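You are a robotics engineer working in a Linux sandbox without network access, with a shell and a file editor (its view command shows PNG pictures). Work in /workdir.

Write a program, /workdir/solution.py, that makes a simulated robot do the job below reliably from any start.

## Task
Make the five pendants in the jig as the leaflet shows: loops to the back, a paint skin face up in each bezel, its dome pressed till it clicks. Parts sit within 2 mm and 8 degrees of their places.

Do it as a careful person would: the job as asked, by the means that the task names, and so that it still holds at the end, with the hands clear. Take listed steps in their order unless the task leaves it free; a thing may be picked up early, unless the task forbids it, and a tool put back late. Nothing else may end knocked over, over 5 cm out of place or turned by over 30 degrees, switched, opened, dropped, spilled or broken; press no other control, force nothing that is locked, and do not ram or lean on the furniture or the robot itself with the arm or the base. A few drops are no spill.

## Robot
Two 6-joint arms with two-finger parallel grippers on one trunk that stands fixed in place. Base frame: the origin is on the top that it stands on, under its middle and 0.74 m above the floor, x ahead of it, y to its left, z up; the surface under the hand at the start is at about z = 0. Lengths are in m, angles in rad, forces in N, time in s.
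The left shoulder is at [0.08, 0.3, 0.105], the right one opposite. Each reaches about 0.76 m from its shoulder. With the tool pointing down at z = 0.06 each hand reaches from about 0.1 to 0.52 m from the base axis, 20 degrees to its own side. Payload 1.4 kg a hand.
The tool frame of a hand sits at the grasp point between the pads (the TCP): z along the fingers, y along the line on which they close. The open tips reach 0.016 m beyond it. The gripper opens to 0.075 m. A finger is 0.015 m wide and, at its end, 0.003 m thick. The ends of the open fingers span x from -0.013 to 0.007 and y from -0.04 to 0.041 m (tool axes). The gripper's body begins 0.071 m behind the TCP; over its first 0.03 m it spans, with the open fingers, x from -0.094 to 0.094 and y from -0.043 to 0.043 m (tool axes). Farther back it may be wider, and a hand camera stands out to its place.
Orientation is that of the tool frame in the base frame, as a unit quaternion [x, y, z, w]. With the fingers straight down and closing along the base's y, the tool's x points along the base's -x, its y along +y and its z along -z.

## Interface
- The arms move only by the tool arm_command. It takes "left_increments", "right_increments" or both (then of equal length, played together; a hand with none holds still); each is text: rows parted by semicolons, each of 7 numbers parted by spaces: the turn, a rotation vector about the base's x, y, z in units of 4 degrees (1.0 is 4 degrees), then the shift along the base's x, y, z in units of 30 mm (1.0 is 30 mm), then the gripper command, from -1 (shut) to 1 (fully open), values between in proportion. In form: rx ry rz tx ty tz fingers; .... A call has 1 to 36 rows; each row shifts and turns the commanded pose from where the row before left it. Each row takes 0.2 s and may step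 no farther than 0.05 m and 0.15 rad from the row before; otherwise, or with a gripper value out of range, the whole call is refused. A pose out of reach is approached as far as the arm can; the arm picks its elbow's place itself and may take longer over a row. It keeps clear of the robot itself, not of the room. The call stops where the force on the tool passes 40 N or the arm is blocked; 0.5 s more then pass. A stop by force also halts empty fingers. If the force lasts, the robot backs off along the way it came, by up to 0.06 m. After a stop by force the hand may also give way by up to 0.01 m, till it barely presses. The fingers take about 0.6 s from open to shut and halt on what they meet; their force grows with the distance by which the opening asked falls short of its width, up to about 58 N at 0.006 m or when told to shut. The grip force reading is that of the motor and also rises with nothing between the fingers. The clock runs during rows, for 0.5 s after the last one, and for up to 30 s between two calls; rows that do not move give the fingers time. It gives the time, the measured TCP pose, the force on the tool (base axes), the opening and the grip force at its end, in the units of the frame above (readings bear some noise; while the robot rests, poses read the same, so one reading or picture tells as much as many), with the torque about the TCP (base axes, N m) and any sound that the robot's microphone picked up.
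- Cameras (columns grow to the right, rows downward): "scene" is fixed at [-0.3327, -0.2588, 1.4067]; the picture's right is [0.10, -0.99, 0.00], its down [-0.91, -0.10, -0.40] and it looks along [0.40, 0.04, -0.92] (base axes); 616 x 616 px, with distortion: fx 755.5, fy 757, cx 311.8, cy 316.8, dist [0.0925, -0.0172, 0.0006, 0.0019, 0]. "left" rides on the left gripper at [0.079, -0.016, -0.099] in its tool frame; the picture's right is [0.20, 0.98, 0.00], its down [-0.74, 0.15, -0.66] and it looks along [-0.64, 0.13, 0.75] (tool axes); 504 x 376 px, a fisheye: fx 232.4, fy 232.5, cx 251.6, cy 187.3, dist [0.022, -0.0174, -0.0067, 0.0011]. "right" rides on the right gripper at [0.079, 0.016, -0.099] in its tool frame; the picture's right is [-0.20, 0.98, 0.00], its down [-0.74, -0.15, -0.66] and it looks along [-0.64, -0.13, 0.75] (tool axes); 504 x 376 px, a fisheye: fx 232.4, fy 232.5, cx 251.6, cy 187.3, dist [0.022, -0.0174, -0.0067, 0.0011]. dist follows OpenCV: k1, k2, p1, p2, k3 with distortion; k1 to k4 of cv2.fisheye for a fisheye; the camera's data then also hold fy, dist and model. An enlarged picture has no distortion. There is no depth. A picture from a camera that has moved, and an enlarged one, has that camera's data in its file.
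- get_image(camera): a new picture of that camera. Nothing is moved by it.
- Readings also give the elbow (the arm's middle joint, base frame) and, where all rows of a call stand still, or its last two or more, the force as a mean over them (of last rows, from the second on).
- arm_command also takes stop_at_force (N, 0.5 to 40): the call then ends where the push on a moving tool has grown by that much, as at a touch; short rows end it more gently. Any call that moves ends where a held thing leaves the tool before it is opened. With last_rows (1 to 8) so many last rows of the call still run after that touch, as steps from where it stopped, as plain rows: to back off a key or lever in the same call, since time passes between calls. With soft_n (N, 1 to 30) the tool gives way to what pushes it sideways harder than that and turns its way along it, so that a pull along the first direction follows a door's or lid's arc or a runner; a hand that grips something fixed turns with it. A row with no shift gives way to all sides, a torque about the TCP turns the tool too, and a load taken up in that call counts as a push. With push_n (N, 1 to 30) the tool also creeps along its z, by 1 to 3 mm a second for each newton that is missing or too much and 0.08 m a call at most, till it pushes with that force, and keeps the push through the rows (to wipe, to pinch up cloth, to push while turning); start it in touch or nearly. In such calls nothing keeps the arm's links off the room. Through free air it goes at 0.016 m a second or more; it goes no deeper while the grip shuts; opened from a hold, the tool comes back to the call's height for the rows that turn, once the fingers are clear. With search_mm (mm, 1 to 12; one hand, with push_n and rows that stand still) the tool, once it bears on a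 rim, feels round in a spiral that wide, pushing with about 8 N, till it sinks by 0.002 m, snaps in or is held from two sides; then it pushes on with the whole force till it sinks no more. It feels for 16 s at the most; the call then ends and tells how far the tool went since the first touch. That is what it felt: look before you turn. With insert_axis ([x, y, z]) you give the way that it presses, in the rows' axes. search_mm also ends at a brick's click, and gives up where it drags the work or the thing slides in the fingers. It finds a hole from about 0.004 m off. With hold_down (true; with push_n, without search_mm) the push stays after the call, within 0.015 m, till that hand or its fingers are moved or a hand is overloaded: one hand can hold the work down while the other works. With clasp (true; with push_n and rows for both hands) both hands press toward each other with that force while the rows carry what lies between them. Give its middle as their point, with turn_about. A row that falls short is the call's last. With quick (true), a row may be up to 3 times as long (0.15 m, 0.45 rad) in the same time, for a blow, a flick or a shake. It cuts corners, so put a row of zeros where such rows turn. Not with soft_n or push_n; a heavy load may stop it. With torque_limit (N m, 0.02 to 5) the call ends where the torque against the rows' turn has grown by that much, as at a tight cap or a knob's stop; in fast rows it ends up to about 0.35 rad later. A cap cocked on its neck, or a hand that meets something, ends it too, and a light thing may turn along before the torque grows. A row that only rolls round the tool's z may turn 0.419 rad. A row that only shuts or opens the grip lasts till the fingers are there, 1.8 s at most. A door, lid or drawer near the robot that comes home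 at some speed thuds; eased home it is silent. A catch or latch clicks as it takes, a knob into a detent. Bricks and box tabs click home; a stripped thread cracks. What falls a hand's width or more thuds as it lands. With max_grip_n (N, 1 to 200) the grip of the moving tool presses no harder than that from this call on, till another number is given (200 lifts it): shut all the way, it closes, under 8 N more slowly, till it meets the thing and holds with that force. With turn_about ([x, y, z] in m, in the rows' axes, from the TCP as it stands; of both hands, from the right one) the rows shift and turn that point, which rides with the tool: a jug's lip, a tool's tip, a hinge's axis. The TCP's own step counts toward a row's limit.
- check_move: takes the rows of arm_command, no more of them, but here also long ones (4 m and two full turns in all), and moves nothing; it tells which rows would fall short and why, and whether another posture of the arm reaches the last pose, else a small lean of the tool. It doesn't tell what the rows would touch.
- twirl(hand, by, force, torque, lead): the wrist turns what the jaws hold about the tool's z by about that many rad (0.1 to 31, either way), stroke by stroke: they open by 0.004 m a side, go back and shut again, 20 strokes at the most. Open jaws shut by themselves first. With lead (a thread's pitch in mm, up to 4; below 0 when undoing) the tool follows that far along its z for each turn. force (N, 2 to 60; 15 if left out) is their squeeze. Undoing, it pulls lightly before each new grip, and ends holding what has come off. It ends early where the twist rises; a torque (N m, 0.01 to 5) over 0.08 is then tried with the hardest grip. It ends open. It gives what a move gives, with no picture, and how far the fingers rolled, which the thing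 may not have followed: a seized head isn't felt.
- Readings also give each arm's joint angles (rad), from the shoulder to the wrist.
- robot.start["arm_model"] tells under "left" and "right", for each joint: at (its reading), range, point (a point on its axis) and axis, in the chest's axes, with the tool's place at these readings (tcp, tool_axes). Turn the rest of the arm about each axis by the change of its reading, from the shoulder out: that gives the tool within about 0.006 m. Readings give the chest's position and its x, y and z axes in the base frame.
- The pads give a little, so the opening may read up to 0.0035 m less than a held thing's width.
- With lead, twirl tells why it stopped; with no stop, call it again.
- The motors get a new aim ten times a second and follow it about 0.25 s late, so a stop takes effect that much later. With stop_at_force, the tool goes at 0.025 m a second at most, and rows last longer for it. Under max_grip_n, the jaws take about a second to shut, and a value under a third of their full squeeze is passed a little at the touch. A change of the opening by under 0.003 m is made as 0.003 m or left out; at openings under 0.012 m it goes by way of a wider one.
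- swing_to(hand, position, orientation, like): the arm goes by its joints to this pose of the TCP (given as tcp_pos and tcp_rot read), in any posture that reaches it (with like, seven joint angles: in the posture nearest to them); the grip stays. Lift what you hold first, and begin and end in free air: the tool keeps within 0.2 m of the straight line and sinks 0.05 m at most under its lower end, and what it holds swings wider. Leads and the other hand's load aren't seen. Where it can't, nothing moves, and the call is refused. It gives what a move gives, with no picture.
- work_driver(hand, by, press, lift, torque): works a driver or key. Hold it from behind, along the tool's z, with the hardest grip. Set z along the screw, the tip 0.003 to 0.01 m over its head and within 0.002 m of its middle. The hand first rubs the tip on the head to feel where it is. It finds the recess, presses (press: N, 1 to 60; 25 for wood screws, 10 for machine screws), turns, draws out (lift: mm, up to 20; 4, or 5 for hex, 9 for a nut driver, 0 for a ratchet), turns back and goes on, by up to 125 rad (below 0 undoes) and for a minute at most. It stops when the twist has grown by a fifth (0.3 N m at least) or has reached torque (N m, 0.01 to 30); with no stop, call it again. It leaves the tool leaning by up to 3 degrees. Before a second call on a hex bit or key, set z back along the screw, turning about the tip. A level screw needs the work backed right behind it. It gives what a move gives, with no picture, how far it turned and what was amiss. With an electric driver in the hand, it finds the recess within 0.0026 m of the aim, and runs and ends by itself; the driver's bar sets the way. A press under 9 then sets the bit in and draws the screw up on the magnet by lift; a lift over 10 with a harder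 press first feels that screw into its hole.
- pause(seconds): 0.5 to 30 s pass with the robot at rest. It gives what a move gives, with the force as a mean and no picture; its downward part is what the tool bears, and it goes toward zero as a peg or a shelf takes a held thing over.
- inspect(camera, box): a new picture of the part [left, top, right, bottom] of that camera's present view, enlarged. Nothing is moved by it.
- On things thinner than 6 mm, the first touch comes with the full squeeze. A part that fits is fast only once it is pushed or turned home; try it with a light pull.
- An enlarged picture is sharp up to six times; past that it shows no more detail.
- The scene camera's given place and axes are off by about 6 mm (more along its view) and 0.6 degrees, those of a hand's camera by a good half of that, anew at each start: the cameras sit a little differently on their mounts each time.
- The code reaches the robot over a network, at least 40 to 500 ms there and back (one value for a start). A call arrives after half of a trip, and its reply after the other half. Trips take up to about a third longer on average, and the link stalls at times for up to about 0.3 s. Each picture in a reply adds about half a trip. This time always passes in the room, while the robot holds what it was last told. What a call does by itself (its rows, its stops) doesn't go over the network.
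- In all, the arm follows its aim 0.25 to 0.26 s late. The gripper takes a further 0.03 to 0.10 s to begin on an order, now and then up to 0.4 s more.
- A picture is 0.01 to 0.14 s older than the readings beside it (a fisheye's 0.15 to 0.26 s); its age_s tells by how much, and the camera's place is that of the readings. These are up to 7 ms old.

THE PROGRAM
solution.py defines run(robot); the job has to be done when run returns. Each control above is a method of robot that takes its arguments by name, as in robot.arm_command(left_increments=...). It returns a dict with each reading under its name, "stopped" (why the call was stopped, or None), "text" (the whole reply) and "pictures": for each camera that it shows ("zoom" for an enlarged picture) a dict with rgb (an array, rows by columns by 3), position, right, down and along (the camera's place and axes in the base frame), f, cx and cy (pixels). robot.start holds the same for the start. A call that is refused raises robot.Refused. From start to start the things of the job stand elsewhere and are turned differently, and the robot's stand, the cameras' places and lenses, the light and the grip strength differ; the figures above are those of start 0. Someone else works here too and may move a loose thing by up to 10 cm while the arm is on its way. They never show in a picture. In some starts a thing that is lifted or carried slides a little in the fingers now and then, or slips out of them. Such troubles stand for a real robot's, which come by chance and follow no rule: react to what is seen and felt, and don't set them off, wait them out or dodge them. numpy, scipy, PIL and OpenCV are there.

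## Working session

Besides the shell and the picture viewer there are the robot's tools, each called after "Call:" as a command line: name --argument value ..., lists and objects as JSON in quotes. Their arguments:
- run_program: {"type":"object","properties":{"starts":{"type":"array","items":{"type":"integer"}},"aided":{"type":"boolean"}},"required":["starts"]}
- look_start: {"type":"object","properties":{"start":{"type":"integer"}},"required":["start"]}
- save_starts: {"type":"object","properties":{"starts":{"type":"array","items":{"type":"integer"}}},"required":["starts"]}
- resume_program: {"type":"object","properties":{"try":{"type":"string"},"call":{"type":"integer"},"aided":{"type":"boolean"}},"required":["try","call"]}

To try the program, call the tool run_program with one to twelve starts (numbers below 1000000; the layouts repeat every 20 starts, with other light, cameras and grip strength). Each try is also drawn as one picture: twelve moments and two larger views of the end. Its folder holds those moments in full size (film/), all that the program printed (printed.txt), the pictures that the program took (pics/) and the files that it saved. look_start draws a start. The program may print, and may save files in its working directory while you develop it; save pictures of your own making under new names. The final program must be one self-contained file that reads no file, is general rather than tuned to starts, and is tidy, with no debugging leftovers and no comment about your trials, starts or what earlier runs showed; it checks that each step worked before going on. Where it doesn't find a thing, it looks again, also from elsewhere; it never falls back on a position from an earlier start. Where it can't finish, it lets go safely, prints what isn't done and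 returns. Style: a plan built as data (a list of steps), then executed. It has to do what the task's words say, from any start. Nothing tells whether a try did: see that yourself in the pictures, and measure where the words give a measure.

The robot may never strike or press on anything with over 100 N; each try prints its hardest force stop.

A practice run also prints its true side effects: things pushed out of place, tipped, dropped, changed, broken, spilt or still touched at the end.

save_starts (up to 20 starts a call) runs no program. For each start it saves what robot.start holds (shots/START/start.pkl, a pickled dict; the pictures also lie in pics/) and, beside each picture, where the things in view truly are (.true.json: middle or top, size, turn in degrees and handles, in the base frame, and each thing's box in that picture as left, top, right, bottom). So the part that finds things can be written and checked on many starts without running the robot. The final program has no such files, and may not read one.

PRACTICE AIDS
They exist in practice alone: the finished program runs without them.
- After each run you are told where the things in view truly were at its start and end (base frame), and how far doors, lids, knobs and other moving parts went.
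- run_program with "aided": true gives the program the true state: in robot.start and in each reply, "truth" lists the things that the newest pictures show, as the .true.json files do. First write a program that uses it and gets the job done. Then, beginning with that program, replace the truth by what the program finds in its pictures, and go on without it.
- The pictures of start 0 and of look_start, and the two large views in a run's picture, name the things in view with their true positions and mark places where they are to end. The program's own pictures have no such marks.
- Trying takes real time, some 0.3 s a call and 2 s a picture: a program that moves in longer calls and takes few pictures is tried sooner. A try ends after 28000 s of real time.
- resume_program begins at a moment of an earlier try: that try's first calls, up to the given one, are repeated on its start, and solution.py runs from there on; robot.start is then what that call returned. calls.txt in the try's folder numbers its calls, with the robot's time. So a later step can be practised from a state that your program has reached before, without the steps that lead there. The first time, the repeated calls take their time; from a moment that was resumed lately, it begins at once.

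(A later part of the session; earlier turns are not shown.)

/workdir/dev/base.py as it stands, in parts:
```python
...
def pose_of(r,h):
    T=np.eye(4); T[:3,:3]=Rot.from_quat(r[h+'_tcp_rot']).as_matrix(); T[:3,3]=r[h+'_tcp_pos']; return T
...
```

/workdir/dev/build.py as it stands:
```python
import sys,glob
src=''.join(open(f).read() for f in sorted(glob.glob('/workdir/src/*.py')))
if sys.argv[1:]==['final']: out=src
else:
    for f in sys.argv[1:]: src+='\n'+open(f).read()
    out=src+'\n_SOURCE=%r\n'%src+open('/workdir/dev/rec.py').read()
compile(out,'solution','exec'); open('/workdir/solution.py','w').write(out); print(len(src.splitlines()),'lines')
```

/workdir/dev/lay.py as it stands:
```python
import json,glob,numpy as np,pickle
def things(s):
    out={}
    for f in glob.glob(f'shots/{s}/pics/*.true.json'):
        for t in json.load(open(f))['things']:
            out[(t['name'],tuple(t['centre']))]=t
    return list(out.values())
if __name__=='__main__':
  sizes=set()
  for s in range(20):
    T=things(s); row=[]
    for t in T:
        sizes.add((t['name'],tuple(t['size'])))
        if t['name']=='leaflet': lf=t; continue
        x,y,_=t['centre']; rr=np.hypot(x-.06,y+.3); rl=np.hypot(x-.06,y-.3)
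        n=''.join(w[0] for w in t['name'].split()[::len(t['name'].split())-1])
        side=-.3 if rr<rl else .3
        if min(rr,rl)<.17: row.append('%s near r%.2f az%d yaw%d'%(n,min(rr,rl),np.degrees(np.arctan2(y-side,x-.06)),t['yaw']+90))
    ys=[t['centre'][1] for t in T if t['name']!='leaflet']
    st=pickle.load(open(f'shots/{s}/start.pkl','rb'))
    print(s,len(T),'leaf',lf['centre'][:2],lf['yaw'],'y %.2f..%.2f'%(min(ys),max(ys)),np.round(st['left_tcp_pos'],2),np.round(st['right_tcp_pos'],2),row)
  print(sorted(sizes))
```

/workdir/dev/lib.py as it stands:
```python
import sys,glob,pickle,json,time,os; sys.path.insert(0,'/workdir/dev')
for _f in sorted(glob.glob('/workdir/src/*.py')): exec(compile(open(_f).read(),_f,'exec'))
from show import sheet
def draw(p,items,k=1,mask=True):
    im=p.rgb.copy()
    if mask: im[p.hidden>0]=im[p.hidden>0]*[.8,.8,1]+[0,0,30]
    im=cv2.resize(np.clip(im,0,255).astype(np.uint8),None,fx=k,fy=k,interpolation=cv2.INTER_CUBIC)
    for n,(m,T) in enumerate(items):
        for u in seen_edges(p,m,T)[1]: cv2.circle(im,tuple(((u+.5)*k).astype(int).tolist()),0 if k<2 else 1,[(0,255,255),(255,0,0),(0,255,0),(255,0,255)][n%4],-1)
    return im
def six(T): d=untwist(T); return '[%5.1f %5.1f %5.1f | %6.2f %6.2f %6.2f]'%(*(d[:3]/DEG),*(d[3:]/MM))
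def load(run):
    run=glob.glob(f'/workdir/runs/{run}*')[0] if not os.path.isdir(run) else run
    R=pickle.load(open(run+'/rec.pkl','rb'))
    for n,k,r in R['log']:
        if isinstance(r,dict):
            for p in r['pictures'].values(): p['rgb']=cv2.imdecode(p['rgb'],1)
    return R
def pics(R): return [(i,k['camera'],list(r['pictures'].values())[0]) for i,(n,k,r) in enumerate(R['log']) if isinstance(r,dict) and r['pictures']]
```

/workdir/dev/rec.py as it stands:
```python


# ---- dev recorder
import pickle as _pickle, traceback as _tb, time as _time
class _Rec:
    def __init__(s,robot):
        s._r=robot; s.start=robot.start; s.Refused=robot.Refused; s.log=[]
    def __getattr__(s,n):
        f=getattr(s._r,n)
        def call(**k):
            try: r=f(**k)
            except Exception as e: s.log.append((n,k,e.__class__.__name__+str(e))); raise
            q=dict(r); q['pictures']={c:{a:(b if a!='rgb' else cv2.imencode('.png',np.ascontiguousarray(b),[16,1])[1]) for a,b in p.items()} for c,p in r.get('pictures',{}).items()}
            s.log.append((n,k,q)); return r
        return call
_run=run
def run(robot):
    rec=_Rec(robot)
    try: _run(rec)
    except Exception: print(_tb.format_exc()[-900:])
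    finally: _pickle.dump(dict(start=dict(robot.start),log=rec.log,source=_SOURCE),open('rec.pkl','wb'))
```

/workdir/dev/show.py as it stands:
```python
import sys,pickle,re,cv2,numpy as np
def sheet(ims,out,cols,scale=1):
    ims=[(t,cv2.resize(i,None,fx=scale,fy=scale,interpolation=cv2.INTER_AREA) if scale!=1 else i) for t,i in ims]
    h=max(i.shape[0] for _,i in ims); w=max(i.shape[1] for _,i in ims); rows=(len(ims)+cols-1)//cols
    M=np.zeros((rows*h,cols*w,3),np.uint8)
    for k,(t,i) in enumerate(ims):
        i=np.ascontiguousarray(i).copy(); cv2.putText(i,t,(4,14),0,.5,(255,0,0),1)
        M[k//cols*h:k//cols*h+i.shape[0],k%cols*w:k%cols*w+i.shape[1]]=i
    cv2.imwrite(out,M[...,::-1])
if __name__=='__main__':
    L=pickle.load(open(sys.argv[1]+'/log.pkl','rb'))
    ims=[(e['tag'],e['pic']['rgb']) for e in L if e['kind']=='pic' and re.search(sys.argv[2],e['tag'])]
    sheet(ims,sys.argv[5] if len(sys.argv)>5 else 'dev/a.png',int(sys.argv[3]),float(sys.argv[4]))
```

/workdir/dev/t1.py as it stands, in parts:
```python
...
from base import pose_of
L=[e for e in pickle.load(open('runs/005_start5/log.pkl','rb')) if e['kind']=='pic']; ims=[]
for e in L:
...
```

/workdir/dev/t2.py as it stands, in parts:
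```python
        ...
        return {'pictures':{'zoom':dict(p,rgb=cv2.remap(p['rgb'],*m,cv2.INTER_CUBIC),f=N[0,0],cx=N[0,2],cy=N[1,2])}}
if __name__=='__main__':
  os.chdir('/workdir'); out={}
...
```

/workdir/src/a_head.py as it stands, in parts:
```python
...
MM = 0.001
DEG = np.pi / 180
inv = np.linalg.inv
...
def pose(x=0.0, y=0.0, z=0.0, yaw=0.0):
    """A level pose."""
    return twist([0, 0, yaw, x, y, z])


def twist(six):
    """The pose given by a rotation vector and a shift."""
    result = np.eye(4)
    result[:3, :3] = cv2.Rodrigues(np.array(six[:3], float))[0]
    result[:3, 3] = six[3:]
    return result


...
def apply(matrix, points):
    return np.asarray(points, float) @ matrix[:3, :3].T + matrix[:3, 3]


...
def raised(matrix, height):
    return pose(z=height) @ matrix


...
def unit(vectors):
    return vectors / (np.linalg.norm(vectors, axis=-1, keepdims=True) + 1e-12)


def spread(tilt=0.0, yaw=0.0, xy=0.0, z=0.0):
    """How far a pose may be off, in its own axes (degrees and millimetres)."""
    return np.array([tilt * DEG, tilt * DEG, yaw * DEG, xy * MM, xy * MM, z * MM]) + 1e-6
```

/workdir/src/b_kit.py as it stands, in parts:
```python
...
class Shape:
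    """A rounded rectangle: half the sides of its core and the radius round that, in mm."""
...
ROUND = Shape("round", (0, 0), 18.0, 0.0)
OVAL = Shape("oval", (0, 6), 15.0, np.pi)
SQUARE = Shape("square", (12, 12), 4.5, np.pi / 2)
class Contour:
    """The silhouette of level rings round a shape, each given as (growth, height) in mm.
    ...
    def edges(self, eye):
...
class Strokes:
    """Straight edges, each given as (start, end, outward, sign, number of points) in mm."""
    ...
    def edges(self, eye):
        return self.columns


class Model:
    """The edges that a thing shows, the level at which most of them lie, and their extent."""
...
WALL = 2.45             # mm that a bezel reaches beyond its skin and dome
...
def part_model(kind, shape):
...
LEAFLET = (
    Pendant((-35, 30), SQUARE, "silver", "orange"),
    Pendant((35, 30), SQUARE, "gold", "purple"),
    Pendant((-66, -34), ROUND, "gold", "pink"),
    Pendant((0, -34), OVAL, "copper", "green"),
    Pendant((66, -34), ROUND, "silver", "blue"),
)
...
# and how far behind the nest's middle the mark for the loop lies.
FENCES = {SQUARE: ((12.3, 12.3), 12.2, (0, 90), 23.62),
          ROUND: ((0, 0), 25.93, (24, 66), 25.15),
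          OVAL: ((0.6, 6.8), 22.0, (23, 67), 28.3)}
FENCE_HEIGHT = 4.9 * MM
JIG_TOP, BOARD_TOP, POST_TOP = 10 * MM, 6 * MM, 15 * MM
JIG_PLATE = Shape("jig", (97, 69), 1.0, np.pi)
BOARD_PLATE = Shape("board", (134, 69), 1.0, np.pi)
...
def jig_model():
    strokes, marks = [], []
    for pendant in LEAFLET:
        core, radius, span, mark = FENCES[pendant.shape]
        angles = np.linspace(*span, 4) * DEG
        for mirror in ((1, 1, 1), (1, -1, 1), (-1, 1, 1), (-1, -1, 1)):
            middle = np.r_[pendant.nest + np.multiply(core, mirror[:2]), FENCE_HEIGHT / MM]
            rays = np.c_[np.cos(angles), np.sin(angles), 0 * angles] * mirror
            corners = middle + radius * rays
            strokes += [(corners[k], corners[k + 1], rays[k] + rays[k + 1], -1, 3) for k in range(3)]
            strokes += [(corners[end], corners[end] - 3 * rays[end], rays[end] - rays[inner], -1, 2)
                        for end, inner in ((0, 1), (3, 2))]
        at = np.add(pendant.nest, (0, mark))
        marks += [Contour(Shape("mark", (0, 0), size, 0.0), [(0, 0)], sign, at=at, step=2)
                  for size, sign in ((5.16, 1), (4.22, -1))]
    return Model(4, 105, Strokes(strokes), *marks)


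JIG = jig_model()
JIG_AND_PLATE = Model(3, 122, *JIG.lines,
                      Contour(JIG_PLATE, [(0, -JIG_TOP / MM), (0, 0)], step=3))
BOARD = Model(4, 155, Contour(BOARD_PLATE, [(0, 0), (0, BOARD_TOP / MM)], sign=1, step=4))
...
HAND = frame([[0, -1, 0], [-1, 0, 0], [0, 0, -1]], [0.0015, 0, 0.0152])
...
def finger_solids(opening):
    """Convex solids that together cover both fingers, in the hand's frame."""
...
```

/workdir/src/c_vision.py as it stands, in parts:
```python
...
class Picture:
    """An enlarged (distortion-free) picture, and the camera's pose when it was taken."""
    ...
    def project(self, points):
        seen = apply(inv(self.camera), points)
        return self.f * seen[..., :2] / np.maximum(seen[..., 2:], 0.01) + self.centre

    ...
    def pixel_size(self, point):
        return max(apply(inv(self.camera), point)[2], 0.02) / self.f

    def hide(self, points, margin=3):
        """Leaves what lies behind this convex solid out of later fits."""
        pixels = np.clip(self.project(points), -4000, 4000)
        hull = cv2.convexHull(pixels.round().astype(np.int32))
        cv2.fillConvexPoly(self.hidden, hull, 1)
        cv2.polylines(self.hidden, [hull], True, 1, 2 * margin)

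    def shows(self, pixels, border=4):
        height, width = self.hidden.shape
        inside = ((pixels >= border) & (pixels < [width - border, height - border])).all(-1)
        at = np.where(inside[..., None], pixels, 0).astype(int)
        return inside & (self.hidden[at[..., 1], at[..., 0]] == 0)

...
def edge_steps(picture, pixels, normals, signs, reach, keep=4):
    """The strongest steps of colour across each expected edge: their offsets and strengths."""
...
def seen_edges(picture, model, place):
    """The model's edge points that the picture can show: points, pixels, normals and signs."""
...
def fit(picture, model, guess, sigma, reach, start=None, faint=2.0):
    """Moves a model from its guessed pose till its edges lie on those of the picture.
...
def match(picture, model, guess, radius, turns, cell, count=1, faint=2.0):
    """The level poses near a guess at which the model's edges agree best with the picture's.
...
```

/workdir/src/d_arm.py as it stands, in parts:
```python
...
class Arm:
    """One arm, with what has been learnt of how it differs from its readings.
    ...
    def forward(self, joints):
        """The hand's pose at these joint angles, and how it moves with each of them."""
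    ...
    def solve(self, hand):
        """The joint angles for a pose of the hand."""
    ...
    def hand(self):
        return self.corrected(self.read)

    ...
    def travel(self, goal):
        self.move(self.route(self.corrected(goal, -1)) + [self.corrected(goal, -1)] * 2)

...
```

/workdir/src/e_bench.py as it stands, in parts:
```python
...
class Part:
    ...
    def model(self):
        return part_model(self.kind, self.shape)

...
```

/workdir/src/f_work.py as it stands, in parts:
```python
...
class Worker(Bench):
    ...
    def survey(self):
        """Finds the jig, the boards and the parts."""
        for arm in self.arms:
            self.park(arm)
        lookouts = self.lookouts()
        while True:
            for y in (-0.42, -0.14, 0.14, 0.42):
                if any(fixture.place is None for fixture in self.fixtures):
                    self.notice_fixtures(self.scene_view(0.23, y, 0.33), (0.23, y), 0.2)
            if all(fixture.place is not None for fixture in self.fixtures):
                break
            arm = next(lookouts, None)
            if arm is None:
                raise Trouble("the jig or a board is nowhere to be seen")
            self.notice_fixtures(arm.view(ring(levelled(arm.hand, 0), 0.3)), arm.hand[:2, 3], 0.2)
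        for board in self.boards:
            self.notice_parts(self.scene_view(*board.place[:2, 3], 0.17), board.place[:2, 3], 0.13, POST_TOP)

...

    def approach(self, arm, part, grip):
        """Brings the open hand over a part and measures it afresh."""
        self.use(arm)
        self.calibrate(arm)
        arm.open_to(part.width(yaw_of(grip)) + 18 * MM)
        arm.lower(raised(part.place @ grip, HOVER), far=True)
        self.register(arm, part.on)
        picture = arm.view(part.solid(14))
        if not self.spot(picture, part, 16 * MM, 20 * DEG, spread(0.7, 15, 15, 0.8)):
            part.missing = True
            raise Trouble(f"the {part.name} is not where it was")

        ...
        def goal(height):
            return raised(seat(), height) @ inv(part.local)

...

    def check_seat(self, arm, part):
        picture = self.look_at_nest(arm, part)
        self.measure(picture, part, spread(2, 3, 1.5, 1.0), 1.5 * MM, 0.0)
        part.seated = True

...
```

```bash
cd /workdir && wc -l src/*.py && cat > dev/replay.py <<'E'
"""python3 replay.py RUN [from to] [new]: replays a run; prints a trace; TR holds fits."""
import lib
from lib import *
class End(BaseException): pass
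class Replay:
    class Refused(Exception): pass
    def __init__(s,R): s.start=R['start']; s.log=R['log']; s.i=0; s.warned=False
    def __getattr__(s,n):
        def call(**k):
            if s.i>=len(s.log): raise End('log ended')
            m,kk,r=s.log[s.i]
            if m!=n: raise End(f'diverged at {s.i}: {n} vs {m}')
            s.i+=1
            if isinstance(r,str): raise s.Refused(r)
            return r
        return call
def replay(run,lo=0,hi=10**9,new=False,quiet=False,hook=None):
    R=load(run); rob=Replay(R); G={'__name__':'sol'}
    import types; mod=types.ModuleType('sol'); sys.modules['sol']=mod; G=mod.__dict__
    exec(compile(''.join(open(f).read() for f in sorted(glob.glob('/workdir/src/*.py'))) if new else R['source'],'sol','exec'),G)
    TR=[]; ctx={}
    def say(*a):
        if lo<=rob.i-1<=hi and not quiet: print(rob.i-1,*a)
    G['print']=lambda *a,**k: print(rob.i-1,'PRINT',*a) if not quiet else None
    def mname(m):
        for k in G['HEIGHTS']:
            for s in ('ROUND','OVAL','SQUARE'):
                if m is G['part_model'](k,G[s]): return s.lower()[:2]+'-'+k
        return next((n for n,v in G.items() if v is m),'other')
    f0=G['fit']
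    def fit_(p,m,guess,sigma,reach,start=None,**k):
        f=f0(p,m,guess,sigma,reach,start,**k); who=sys._getframe(1).f_code.co_name; who2=sys._getframe(2).f_code.co_name
        import copy; q=copy.copy(p); q.hidden=p.hidden.copy()
        TR.append(dict(i=rob.i-1,p=q,m=m,name=mname(m),guess=guess,fit=f,who=who,who2=who2,sigma=sigma))
        if who not in ('notice_parts','<genexpr>','notice_fixtures'): say('   fit',mname(m),'%.2f/%d'%(f.support,f.count),six(inv(guess)@f.pose),who if who!='measure' else who2)
        return f
    G['fit']=fit_
    A=G['Arm']; l0=A.lower
    def lower(s,goal,*a,**k):
        l0(s,goal,*a,**k); say('lower',s.side[0],(goal[:3,3]*1000).round(1),six(inv(goal)@s.hand),'lag',(s.lag*1000).round(0).astype(int))
    A.lower=lower
    w0=G['within']
    def within(h,g,*a):
        r=w0(h,g,*a); say('within',six(inv(g)@h),r); return r
    G['within']=within
    p0=A.play
    def play(s,poses,**k):
        r=p0(s,poses,**k); extra=[l for l in r['text'].split('\n') if not re.match(r'(time_s|left_|right_|chest|\w+ joints allow)',l)]
        if extra or k: say('play',k,'w %.1f'%(s.opening*1000),'F',r[s.side+'_contact_force'],'z %.1f'%(s.hand[2,3]*1000),r['stopped'],' | '.join(extra)[:200])
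        return r
    A.play=play
    W=G['Worker']
    for n in ('approach','pick','put','check_seat','press','search','nudge'):
        if hasattr(W,n):
            def mk(n,f):
                def g(s,*a,**k):
                    ctx['w']=s; say('==',n,*[getattr(x,'name',getattr(x,'side','')) if not isinstance(x,np.ndarray) else six(x) for x in a]); return f(s,*a,**k)
                return g
            setattr(W,n,mk(n,getattr(W,n)))
    if hook: hook(G,rob)
    try: G['run'](rob)
    except End as e: print('END',e)
    return TR,G,ctx,R
def show(TR,idx,cols=3,k=1,crop=None,scale=1):
    ims=[]
    for i in idx:
        T=[t for t in TR if t['i']==i]
        if not T: continue
        im=T[0]['p']; items=[]
        im2=None
        import copy
        base=cv2.resize(np.clip(im.rgb,0,255).astype(np.uint8),None,fx=k,fy=k,interpolation=cv2.INTER_CUBIC)
        for n,t in enumerate(T):
            for u in seen_edges(t['p'],t['m'],t['fit'].pose)[1]: cv2.circle(base,tuple(((u+.5)*k).astype(int).tolist()),0 if k<2 else 1,[(0,255,255),(255,0,0),(0,255,0),(255,0,255)][n%4],-1)
        ims.append((str(i),base if crop is None else base[crop[1]*k:crop[3]*k,crop[0]*k:crop[2]*k]))
    sheet(ims,'/workdir/dev/a.png',cols,scale)
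if __name__=='__main__':
    a=sys.argv[1:]; new='new' in a; sh=[x for x in a if x.startswith('s=')]; a=[x for x in a if x!='new' and not x.startswith('s=')]
    TR,G,ctx,R=replay(a[0],*map(int,a[1:3]),new=new)
    if sh: show(TR,[int(x) for x in sh[0][2:].split(',')])
E
cd dev && python3 replay.py 011 s=30,31,38,44,46,50
```

```text
   87 src/a_head.py
  206 src/b_kit.py
  172 src/c_vision.py
  231 src/d_arm.py
  232 src/e_bench.py
  333 src/f_work.py
 1261 total
25 == approach right gold round bezel [  0.0   0.0 -15.0 |   0.00   0.00   4.50]
28 lower r [184.1 -91.6  44.5] [  0.2   0.7  -0.2 |  -3.25  -0.58   4.40] lag [-5  8 10 -8  6 -9]
29    fit BOARD 0.97/139 [  0.8  -0.9   0.1 |   2.91   4.89   0.58] register
30    fit ro-bezel 0.82/231 [  0.1  -0.1   0.2 |   1.55   2.05  -0.55] spot
31 == pick right gold round bezel [  0.0   0.0 -15.0 |   0.00   0.00   4.50]
32 lower r [191.5 -93.4  27.4] [ -0.2  -0.0   0.1 |  -0.09  -0.19   0.01] lag [ -5   6  12 -10   8  -7]
33    fit ro-bezel 0.77/231 [  0.0   0.0   0.0 |   0.10   0.20   0.01] spot
33 within [ -0.2  -0.1   0.1 |  -0.14  -0.41   0.00] True
34 lower r [191.7 -93.4  19. ] [  0.4  -0.1  -0.0 |   1.02  -0.71  -0.81] lag [ -8  13   2  -4   3 -11]
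35    fit ro-bezel 0.75/232 [  0.0  -0.0  -0.2 |  -0.15   0.01  -0.25] spot
35 within [  0.3  -0.1   0.1 |   1.17  -0.68  -0.56] False
36 lower r [191.6 -93.3  18.7] [ -0.2   0.1   0.1 |  -0.06   0.84   0.35] lag [-4  8  8 -7  6 -5]
37    fit ro-bezel 0.74/231 [  0.1  -0.0   0.1 |  -0.05  -0.02  -0.25] spot
37 within [ -0.3   0.1   0.0 |  -0.01   0.88   0.60] True
38 play {'max_grip_n': 15} w 39.9 F [-0.2, -0.5, 1.0] z 18.8 None 
40    fit ro-bezel 0.83/211 [ -1.2   0.6   0.1 |  -0.09  -0.54   0.19] spot
40 == put right gold round bezel 
41 lower r [ 233.3 -218.2   39.8] [  0.1  -0.1  -0.1 |   0.93   0.13  -0.70] lag [-1  9  5 -5  4 -5]
42    fit JIG_AND_PLATE 0.97/376 [ -0.3  -0.1   0.2 |   1.49   1.36   0.53] register
43 lower r [ 234.6 -219.8   24.8] [  0.0  -0.1   0.2 |  -1.79   0.19   0.64] lag [-9  5 11 -7  3 -8]
44    fit ro-bezel 0.89/207 [ -0.2  -0.0  -0.1 |   0.05   0.00  -0.21] look_at_nest
44    fit JIG 0.98/53 [  0.1  -0.3  -0.1 |  -0.07   0.19   0.30] look_at_nest
44 within [ -0.4   0.1   0.2 |  -1.49   0.05   0.57] False
45 lower r [ 234.8 -219.5   25. ] [ -0.0   0.2  -0.3 |   1.26  -0.18  -0.34] lag [-1  9  6 -5  6 -7]
46    fit ro-bezel 0.87/207 [ -0.1  -0.1   0.0 |   0.04  -0.01  -0.03] look_at_nest
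46    fit JIG 0.96/54 [ -0.1   0.1  -0.0 |   0.26  -0.30  -0.23] look_at_nest
46 within [  0.0   0.0  -0.3 |   0.99  -0.02  -0.30] False
47 lower r [ 234.6 -219.7   25.1] [  0.0  -0.1   0.2 |  -0.49   0.62  -0.11] lag [-3  5  9 -5  4 -5]
48    fit ro-bezel 0.86/207 [ -0.0  -0.0  -0.0 |  -0.00   0.03  -0.04] look_at_nest
48    fit JIG 0.98/52 [ -0.0  -0.1   0.0 |  -0.04   0.31   0.23] look_at_nest
48 within [  0.0  -0.1   0.2 |  -0.37   0.36  -0.32] True
49 lower r [ 234.9 -219.7   16.2] [ -0.1   0.4  -0.3 |   0.23  -1.59   3.23] lag [  0  18  11 -18  11  -8]
50    fit ro-bezel 0.58/203 [  0.5  -0.1  -0.6 |  -0.03  -0.16   0.39] look_at_nest
50    fit JIG 1.00/48 [  0.1  -0.0   0.0 |   0.13   0.00  -0.18] look_at_nest
50 within [  0.3   0.4  -1.0 |   0.09  -1.80   3.89] False
51 lower r [ 235.  -219.9   15.8] [  0.0  -0.3   0.1 |   0.00   0.54   4.77] lag [ -3  21  29 -42   6 -10]
52    fit ro-bezel 0.57/204 [  0.2   0.0  -0.1 |  -0.11   0.01   0.12] look_at_nest
52    fit JIG 0.98/51 [ -0.1   0.1   0.0 |  -0.41  -0.18  -0.01] look_at_nest
52 within [  0.4  -0.3  -0.1 |   0.23   0.77   4.72] False
53 lower r [ 234.8 -219.6   15.7] [ -0.3   0.2  -0.1 |  -0.05  -0.90   2.94] lag [ -2  26  36 -50  11  -9]
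54    fit ro-bezel 0.53/203 [  0.2  -0.0  -0.3 |   0.16   0.30   0.16] look_at_nest
54    fit JIG 1.00/49 [  0.0  -0.1  -0.1 |   0.47  -0.14  -0.19] look_at_nest
54 within [ -0.1   0.2  -0.3 |  -0.34  -0.67   3.40] False
55 lower r [ 234.5 -219.8   15.5] [  0.4  -0.3   0.4 |   0.66   0.20   3.79] lag [ -6  36  44 -50   3  -7]
56    fit ro-bezel 0.55/205 [  0.2   0.0  -0.3 |   0.04   0.14   0.35] look_at_nest
56    fit JIG 0.98/52 [  0.1  -0.0   0.1 |  -0.55   0.18   0.23] look_at_nest
56 within [  0.5  -0.2  -0.0 |   1.14   0.41   3.97] False
57 lower r [ 234.4 -219.3   15.2] [ -0.4   0.2  -0.1 |   0.47  -0.60   3.49] lag [  0  40  50 -50  10  -3]
58    fit ro-bezel 0.57/204 [  0.2   0.0  -0.4 |  -0.01  -0.08   0.16] look_at_nest
58    fit JIG 0.98/49 [ -0.2   0.1   0.2 |  -0.54  -0.17  -0.67] look_at_nest
58 within [ -0.1   0.2  -0.8 |   0.77  -0.22   4.08] False
58 PRINT the right hand does not settle where it should
```

```bash
cd /workdir/dev && python3 replay.py 011 999 999 s=42,48,52,58
```

```text
58 PRINT the right hand does not settle where it should
```

View /workdir/dev/a.png

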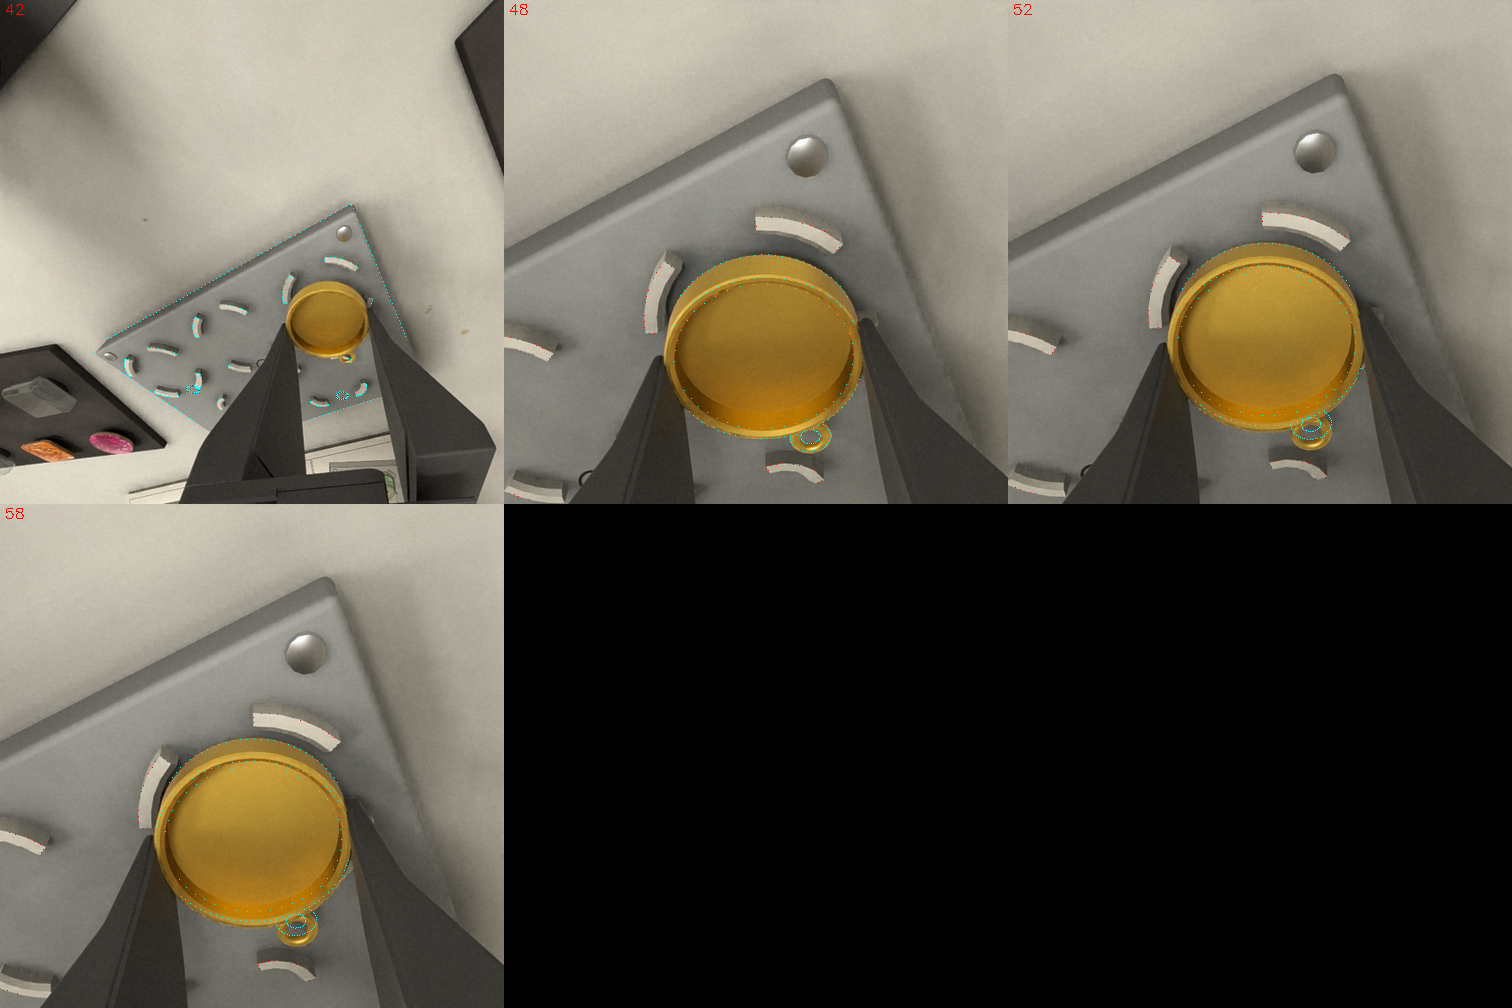

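```bash
cd /workdir/dev && cat > t3.py <<'E'
from replay import *
TR,G,ctx,R=replay('011',quiet=True)
ims=[]
for i in (44,48,50,52,54,56,58):
    a,j=[t for t in TR if t['i']==i][:2]
    best=max((fit(a['p'],a['m'],a['guess'],spread(15,5,3,3),.002,a['guess']@twist([r*DEG,0,0,0,0,0]),faint=1) for r in (0,5,10,15,20)),key=lambda f:f.support)
    N=j['fit'].pose@pose(-.066,-.034)
    print(i,'%.2f'%best.support,'in hand',six(inv(a['guess'])@best.pose),'in nest',six(inv(N)@best.pose))
    if i in (48,52): ims.append(('',draw(a['p'],[(a['m'],best.pose),(JIG,j['fit'].pose),(Model(0,1,Contour(ROUND,[(WALL,0)])),N)],3,False)[500:1450,350:1200]))
sheet(ims,'a.png',2)
E
python3 t3.py
```

```text
44 0.87 in hand [ -0.3  -0.2  -0.1 |   0.09   0.04  -0.29] in nest [ -0.5   0.0   0.2 |  -1.41   0.42  10.40]
48 0.86 in hand [ -0.0  -0.2  -0.0 |   0.02   0.06  -0.10] in nest [  0.0  -0.2   0.1 |  -0.23   0.49   9.53]
50 0.87 in hand [  5.8  -2.2  -0.7 |   0.09   0.34   0.06] in nest [  5.6  -1.8  -1.1 |  -0.31  -1.28   4.53]
52 0.93 in hand [  9.1  -3.4  -0.2 |   0.45   1.17  -0.26] in nest [  9.2  -3.8  -0.1 |   0.99   1.82   5.34]
54 0.89 in hand [  8.1  -2.2  -0.8 |   0.48   1.44  -0.12] in nest [  7.9  -1.9  -0.8 |  -0.22   0.54   4.11]
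56 0.89 in hand [  8.7  -3.9  -0.6 |   0.41   0.93   0.69] in nest [  9.0  -4.2  -0.3 |   1.58   0.95   5.31]
58 0.91 in hand [  8.8  -3.5  -0.3 |   0.34   0.99   0.01] in nest [  8.6  -3.3  -0.7 |   1.01   0.68   4.92]
```

View /workdir/dev/a.png

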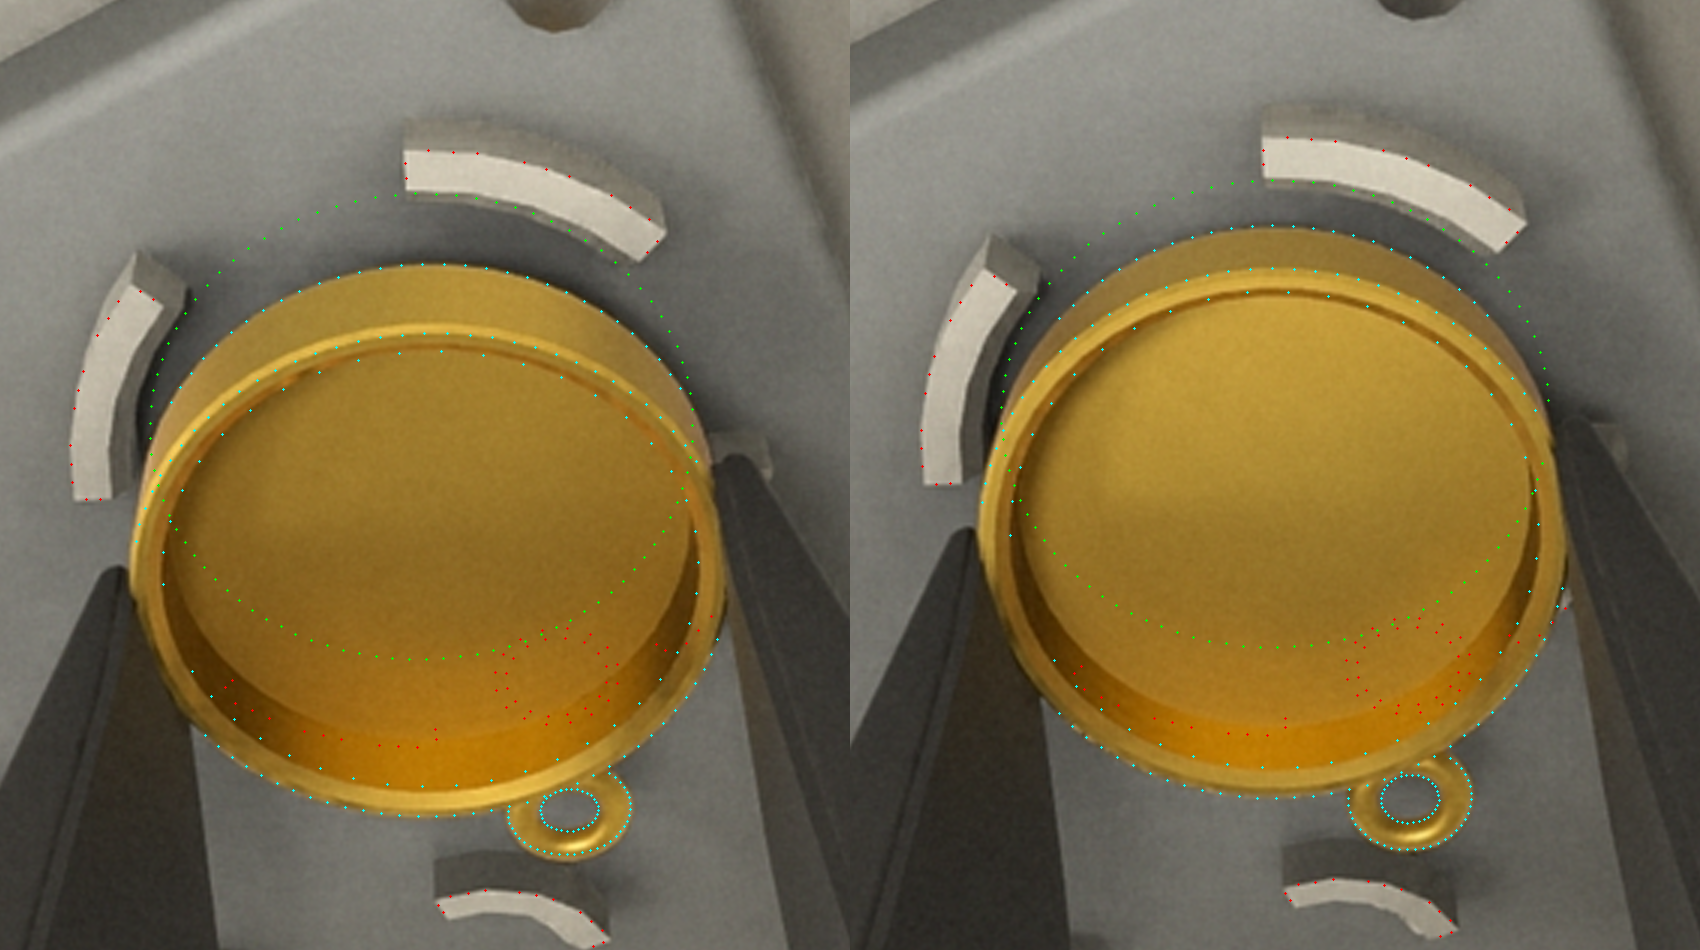

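```bash
cd /workdir/dev && cat > t4.py <<'E'
from replay import *
for run,idx,G3 in (('010_start17',(1,11),[(.274,-.085,0),(.197,-.382,-1),(.298,.191,1)]),('010_start9',(1,18,19),[(.267,-.272,0),(.175,-.56,-4),(.231,.031,18)])):
  R=load(run)
  for i,c,d in pics(R):
    if c!='scene': continue
    p=Picture(d); row=[]
    for m,z,g in zip((JIG_AND_PLATE,BOARD,BOARD),(.01,0,0),G3):
        T=pose(g[0],g[1],z,(g[2]-90)*DEG)
        f=fit(p,m,T,spread(.5,4,10,2),.006); f=fit(p,m,f.pose,spread(.5,4,60,100),.002)
        if f.support>.8 and f.count>.9*len(m.edges(np.array([0,0,1.]))[0]): row.append('%s z %.1f'%('J' if z else 'B',f.pose[2,3]*1000))
    print(run,i,row)
E
python3 t4.py; grep -n "prior\|scale\|sig" bundle.py | head
```

```text
010_start17 0 ['J z -22.0']
010_start17 1 ['J z -22.9']
010_start17 2 ['J z -22.1', 'B z -6.8']
010_start17 3 ['J z -22.7', 'B z -6.6']
010_start17 10 ['J z -23.1']
010_start17 11 ['J z -23.4']
010_start17 12 ['J z -23.2', 'B z -7.0']
010_start17 13 ['J z -23.8', 'B z -6.8']
010_start17 18 []
010_start17 19 []
010_start17 20 []
010_start17 21 []
010_start9 0 ['B z 5.8', 'B z 0.3']
010_start9 1 []
010_start9 2 []
010_start9 3 []
010_start9 10 ['J z 5.6', 'B z 5.8']
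010_start9 11 ['J z 1.8']
010_start9 12 []
010_start9 13 []
010_start9 18 ['J z 7.4', 'B z 5.8']
010_start9 19 ['J z 2.6']
010_start9 20 []
010_start9 21 []
35:            n*=np.sign(((proj(pic,T,X+1e-4*N)-uv)*n).sum(1))[:,None]
43:    r=least_squares(res,x,loss='cauchy',f_scale=.3,max_nfev=12); x=r.x
```

```bash
cd /workdir/dev && cat > t5.py <<'E'
from replay import *
from lay import things
from scipy.optimize import least_squares
os.chdir('/workdir')
for run,n,g in (('010_start17',17,(.274,-.085,0)),('010_start9',9,(.267,-.272,0)),('011_start7',7,(.265,-.283,0))):
  R=load(run); P=[(i,Picture(d)) for i,c,d in pics(R) if c=='scene']; obs=[]
  for i,p in P:
    for t in things(n):
        w=t['name'].split()
        if w[-1] not in ('skin','bezel'): continue
        m=part_model(w[-1],{'round':ROUND,'oval':OVAL,'square':SQUARE}[w[0]]); T=pose(*t['centre'][:2],.015,t['yaw']*DEG)@pose(y=-.004*(w[-1]=='bezel'))
        (sc,S),=match(p,m,T,.025,[0],.001); f=fit(p,m,S,spread(.1,.1,3,.01),.002)
        if sc>.5 and f.support>.55 and f.count>.95*len(m.edges(np.array([0,0,1.]))[0]): obs.append((p,T[:3,3]+[0,0,.005],p.project(f.pose[:3,3]+[0,0,.005])))
  C=P[0][1].camera.copy()
  def res(x):
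      out=[]
      for p,X,u in obs: p.camera=C@twist(x); out+=list((p.project(X)-u)*p.pixel_size(X)*1000)
      return np.r_[out,x/[.01,.01,.01,.006,.006,.012]*.3]
  r=least_squares(res,np.zeros(6),loss='cauchy',f_scale=.4); print(run,len(obs),six(twist(r.x)),np.median(abs(r.fun)).round(2),'dist',np.linalg.norm(C[:3,3]-[g[0],g[1],0]).round(2),C[2,3])
  for i,p in P:
    p.camera=C@twist(r.x); row=[]
    for nm,m in (('plate+',JIG_AND_PLATE),('fences',JIG)):
        T=pose(g[0],g[1],.01,-90*DEG); (sc,S),=match(p,JIG_AND_PLATE,T,.03,np.arange(-2,3)*DEG,.002)
        f=fit(p,JIG_AND_PLATE,S,spread(.01,4,10,2),.004); f=fit(p,m,f.pose,spread(.01,4,60,100),.002)
        if f.support>.8 and f.count>.9*len(m.edges(np.array([0,0,1.]))[0]): row.append('%s z %.1f'%(nm,f.pose[2,3]*1000))
    if row: print('  ',i,row)
E
python3 t5.py
```

```text
010_start17 47 [  0.2  -0.2   0.1 |   1.86   7.11  -7.51] 0.17 dist 1.09 1.0428
   0 ['plate+ z -15.3', 'fences z -16.1']
   1 ['plate+ z -15.9', 'fences z -16.0']
   2 ['plate+ z -15.4', 'fences z -16.1']
   3 ['plate+ z -15.8', 'fences z -15.9']
   10 ['plate+ z -16.1', 'fences z -16.0']
   11 ['plate+ z -16.3', 'fences z -15.9']
   12 ['plate+ z -16.2', 'fences z -16.2']
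   13 ['plate+ z -16.7', 'fences z -15.9']
010_start9 64 [ -0.1   0.1   0.1 |   2.30  -0.79   7.75] 0.14 dist 1.11 0.8054
   0 ['fences z -7.2']
   1 ['fences z -7.4']
   10 ['plate+ z -2.1', 'fences z -6.8']
   11 ['plate+ z -5.7', 'fences z -7.0']
   18 ['plate+ z -0.0', 'fences z -6.7']
   19 ['plate+ z -6.8', 'fences z -7.1']
011_start7 89 [ -0.2  -0.0  -0.0 |  -1.53  -9.65  -3.98] 0.2 dist 1.21 1.1034
   2 ['plate+ z -21.2', 'fences z -19.2']
   3 ['plate+ z -21.3', 'fences z -19.2']
   4 ['plate+ z -22.0', 'fences z -19.2']
   5 ['plate+ z -22.2', 'fences z -19.0']
   8 ['plate+ z -21.1', 'fences z -19.1']
   9 ['plate+ z -21.2', 'fences z -19.2']
   10 ['plate+ z -22.0', 'fences z -19.3']
   11 ['plate+ z -22.1', 'fences z -19.0']
   15 ['plate+ z -21.1', 'fences z -19.1']
   16 ['plate+ z -21.2', 'fences z -19.2']
   17 ['plate+ z -22.0', 'fences z -19.2']
   18 ['plate+ z -22.2', 'fences z -18.9']
```

```bash
cd /workdir/dev && cat > t6.py <<'E'
from replay import *
from lay import things
from scipy.optimize import least_squares
os.chdir('/workdir')
s=.972
names='bx by fx fy sqc sqR rR ra0 ra1 ovx ovy ovR oa0 oa1 msq mr mo mout min H W px py T'.split()
x0=np.array([35*s,30*s,66*s,-34*s,12.3*s,12.2*s,25.93*s,24,66,.6*s,6.8*s,22*s,23,67,23.62*s,25.15*s,28.3*s,5.16*s,4.22*s,4.9*s,2.8*s,98*s,70*s,12])
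def model(x):
    v=dict(zip(names,x)); strokes=[]; marks=[]
    F={SQUARE:((v['sqc'],)*2,v['sqR'],(0,90),v['msq']),ROUND:((0,0),v['rR'],(v['ra0'],v['ra1']),v['mr']),OVAL:((v['ovx'],v['ovy']),v['ovR'],(v['oa0'],v['oa1']),v['mo'])}
    for nest,sh in (((-v['bx'],v['by']),SQUARE),((v['bx'],v['by']),SQUARE),((-v['fx'],v['fy']),ROUND),((v['fx'],v['fy']),ROUND),((0,v['fy']),OVAL)):
        core,radius,span,mark=F[sh]; angles=np.linspace(*span,4)*DEG
        for mirror in ((1,1,1),(1,-1,1),(-1,1,1),(-1,-1,1)):
            middle=np.r_[nest+np.multiply(core,mirror[:2]),v['H']]; rays=np.c_[np.cos(angles),np.sin(angles),0*angles]*mirror
            c=middle+radius*rays; d=c-v['W']*rays
            strokes+=[(c[k],c[k+1],rays[k]+rays[k+1],-1,2) for k in range(3)]+[(d[k],d[k+1],-rays[k]-rays[k+1],-1,2) for k in range(3)]
            strokes+=[(c[e],d[e],rays[e]-rays[i],-1,1) for e,i in ((0,1),(3,2))]
        marks+=[Contour(Shape('m',(0,0),4.6,0),[(sz-4.6,0)],sg,at=np.add(nest,(0,mark)),step=2) for sz,sg in ((v['mout'],1),(v['min'],-1))]
    px,py,T=v['px'],v['py'],v['T']
    return Model(4,120,Strokes(strokes),*marks),[(Strokes([((a*px,b*py,z),(c*px,d*py,z),(a+c,b+d,0),0,20)]),z) for (a,b,c,d) in ((-1,-1,1,-1),(1,-1,1,1),(1,1,-1,1),(-1,1,-1,-1)) for z in (0,-T)]
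def edges(M,eye):
    m,pl=M; L=[m.edges(eye)]
    for k,(l,z) in enumerate(pl):
        e=l.edges(eye); near=((eye-e[0][0])*e[2][0]).sum()>0
        if near==(k%2==1): L.append(e)
    return [np.concatenate(c) for c in zip(*L)]
V=[]; M0=model(x0)
from base import pose_of
for e in pickle.load(open('runs/005_start5/log.pkl','rb')):
    if e['kind']=='pic' and re.match(r'jigz?[0-46-9]',e['tag']):
        p=Picture(e['pic']); H=pose_of(e['r'],'right')@HAND
        for so in finger_solids(.075): p.hide(apply(H,so),10)
        G=pose(.2707,-.1943,.01,-90*DEG); (sc,T),=match(p,M0[0],G,.03,np.arange(-8,8.1,2)*DEG,.0015)
        f=fit(p,M0[0],G,spread(4,4,20,10),.006,T)
        if f.support>.8: V.append([p,f.pose,False])
for run,n,g,c,idx in (('010_start17',17,(.274,-.085),[.2,-.2,.1,1.86,7.11,-7.51],(0,1)),('010_start9',9,(.267,-.272),[-.1,.1,.1,2.3,-.79,7.75],(11,19)),('011_start7',7,(.265,-.283),[-.2,0,0,-1.53,-9.65,-3.98],(2,3))):
    for i,cam,d in pics(load(run)):
        if i in idx:
            p=Picture(d); p.camera=p.camera@twist(np.r_[np.array(c[:3])*DEG,np.array(c[3:])*MM]); G=pose(*g,.012,-90*DEG)
            (sc,T),=match(p,M0[0],G,.03,np.arange(-2,2.1)*DEG,.002); f=fit(p,M0[0],T,spread(.01,4,20,.01),.004); V.append([p,f.pose,True])
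print(len(V)); x=np.r_[x0,np.zeros(6*len(V))]; n=len(x0)
def P(x,k):
    d=x[n+6*k:n+6*k+6]*[.01,.01,.01,MM,MM,MM]
    if V[k][2]: d=np.r_[0,0,d[2:5],(x[n-1]-12)*MM]
    return V[k][1]@twist(d)
for reach in (6,3,2):
    obs=[]; M=model(x[:n])
    for k,(p,_,_) in enumerate(V):
        T=P(x,k); eye=apply(inv(T),p.camera[:3,3]); pts,al,ou,sg=edges(M,eye); uv=p.project(apply(T,pts)); tg=unit(p.project(apply(T,pts+1e-4*al))-uv); nn=np.c_[-tg[:,1],tg[:,0]]
        nn*=np.sign(((p.project(apply(T,pts+1e-4*ou))-uv)*nn).sum(1))[:,None]; o,st=edge_steps(p,uv,nn,sg,reach); obs.append((eye,uv+o[:,:1]*nn,nn,(st[:,0]>2)&p.shows(uv)))
    from functools import lru_cache
    mm=lru_cache(2)(lambda t:model(np.array(t)))
    def res(x):
        M=mm(tuple(x[:n]))
        return np.concatenate([((V[k][0].project(apply(P(x,k),edges(M,eye)[0]))-u)*nn).sum(1)[ok] for k,(eye,u,nn,ok) in enumerate(obs)]+[x[n:]*1e-3])
    r=least_squares(res,x,loss='cauchy',f_scale=.3,max_nfev=12); x=r.x; print(np.median(abs(r.fun)).round(3),' '.join('%s=%.2f'%a for a in zip(names,x)))
E
time python3 t6.py
```

```text
24
0.227 bx=33.94 by=28.22 fx=63.94 fy=-33.67 sqc=11.92 sqR=11.80 rR=25.12 ra0=23.84 ra1=66.13 ovx=0.50 ovy=6.46 ovR=21.46 oa0=23.18 oa1=66.90 msq=22.93 mr=24.34 mo=27.34 mout=5.02 min=4.06 H=4.81 W=2.78 px=94.75 py=67.00 T=16.36
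0.202 bx=33.96 by=28.23 fx=63.97 fy=-33.68 sqc=11.93 sqR=11.80 rR=25.13 ra0=23.83 ra1=66.13 ovx=0.48 ovy=6.43 ovR=21.50 oa0=23.23 oa1=66.88 msq=22.94 mr=24.35 mo=27.35 mout=5.03 min=4.06 H=4.80 W=2.73 px=94.81 py=67.00 T=16.55
0.173 bx=33.96 by=28.23 fx=63.97 fy=-33.69 sqc=11.93 sqR=11.80 rR=25.14 ra0=23.83 ra1=66.14 ovx=0.48 ovy=6.44 ovR=21.50 oa0=23.23 oa1=66.88 msq=22.95 mr=24.36 mo=27.36 mout=5.03 min=4.05 H=4.81 W=2.72 px=94.85 py=67.02 T=16.55
real	0m34.749s
user	0m40.164s
sys	0m0.387s
```

```bash
cd /workdir && python3 - <<'E'
s=open('src/b_kit.py').read()
s=s.replace('(-35, 30)','(-34, 28)').replace('(35, 30)','(34, 28)').replace('(-66, -34)','(-64, -33.9)').replace('(66, -34)','(64, -33.9)').replace('(0, -34)','(0, -33.9)')
s=s.replace('((12.3, 12.3), 12.2, (0, 90), 23.62)','((11.93, 11.93), 11.8, (0, 90), 22.95)').replace('((0, 0), 25.93, (24, 66), 25.15)','((0, 0), 25.15, (23.85, 66.15), 24.37)').replace('((0.6, 6.8), 22.0, (23, 67), 28.3)','((0.48, 6.44), 21.5, (23.2, 66.9), 27.37)')
s=s.replace('FENCE_HEIGHT = 4.9 * MM','FENCE_HEIGHT, FENCE_WIDTH = 4.8 * MM, 2.72 * MM').replace('10 * MM, 6 * MM, 15 * MM','16 * MM, 6 * MM, 15 * MM').replace('(97, 69), 1.0','(94, 66), 1.0').replace('((5.16, 1), (4.22, -1))','((5.03, 1), (4.05, -1))')
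s=s.replace('''            corners = middle + radius * rays
            strokes += [(corners[k], corners[k + 1], rays[k] + rays[k + 1], -1, 3) for k in range(3)]
            strokes += [(corners[end], corners[end] - 3 * rays[end], rays[end] - rays[inner], -1, 2)
                        for end, inner in ((0, 1), (3, 2))]
''','''            outer, inner = middle + radius * rays, middle + (radius - FENCE_WIDTH / MM) * rays
            strokes += [(outer[k], outer[k + 1], rays[k] + rays[k + 1], -1, 3) for k in range(3)]
            strokes += [(inner[k], inner[k + 1], -rays[k] - rays[k + 1], -1, 2) for k in range(3)]
            strokes += [(outer[end], inner[end], rays[end] - rays[beside], -1, 2)
                        for end, beside in ((0, 1), (3, 2))]
''')
open('src/b_kit.py','w').write(s)
E
cat > dev/x2.py <<'E'
def run(robot):
    a=Arm(robot,'right'); rng=np.random.default_rng(0); out={}
    D={'A':(.03,[1,1,0,0],[12,4,0,0,0]),
       'slow':(.03,[1,1,.75,.5,.3,.15,0,0],[18,12,8,5,3,1.5,0,0,0]),
       'const':(.04,[1,1,.75,.5,.25,0,0],[20,16,12,8,4,0,0,0]),
       'const2':(.04,[1,1,.5,0,0],[16,8,0,0,0]),
       'step':(.03,[1,1,0,0],[0,0,0]),
       'crawl':(.024,[1,1]+list(np.linspace(1,0,11)[1:])+[0],[18,14]+list(range(12,-1,-1))+[0,0]),
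       'joint':(.04,None,[18,12,6,0,0,0]),
       'dither':(0,None,None)}
    for x,y in ((.27,-.22),(.3,-.02)):
      G=pose(x,y,.05,-np.pi/2); a.travel(G)
      for name,(amp,lat,dn) in D.items():
        L=[]
        for k in range(9):
            end=pose(*rng.normal(0,.7*MM,3))@G; q=a.solve(end); top=a.solve(raised(end,.024)); U=amp*np.array([1,0,0,0,-1,1.15])
            if name=='dither':
                S=np.array([.6,1,1,-.8,-.7,.8]); P=[a.forward(q+S*d)[0] for d in [.026*(-1)**n*(1-n/16) for n in range(16)]]+[end]*3
            elif lat is None: P=[a.forward(top+U)[0]]*3+[a.forward(q+(top+U-q)*h/24)[0] for h in dn]
            else: P=[a.forward(top)[0]]*2+[a.forward(top+U*l)[0] for l in lat]+[raised(end,h*MM) for h in dn]
            a.play(P); L.append(np.r_[a.solve(a.aim)-a.solve(a.read),(a.aim-a.read)[:3,3]]*1000)
        out[x,name]=np.array(L[1:])
    _pickle.dump(out,open('st.pkl','wb'))
E
python3 dev/build.py dev/x2.py
```

```text
1286 lines
```

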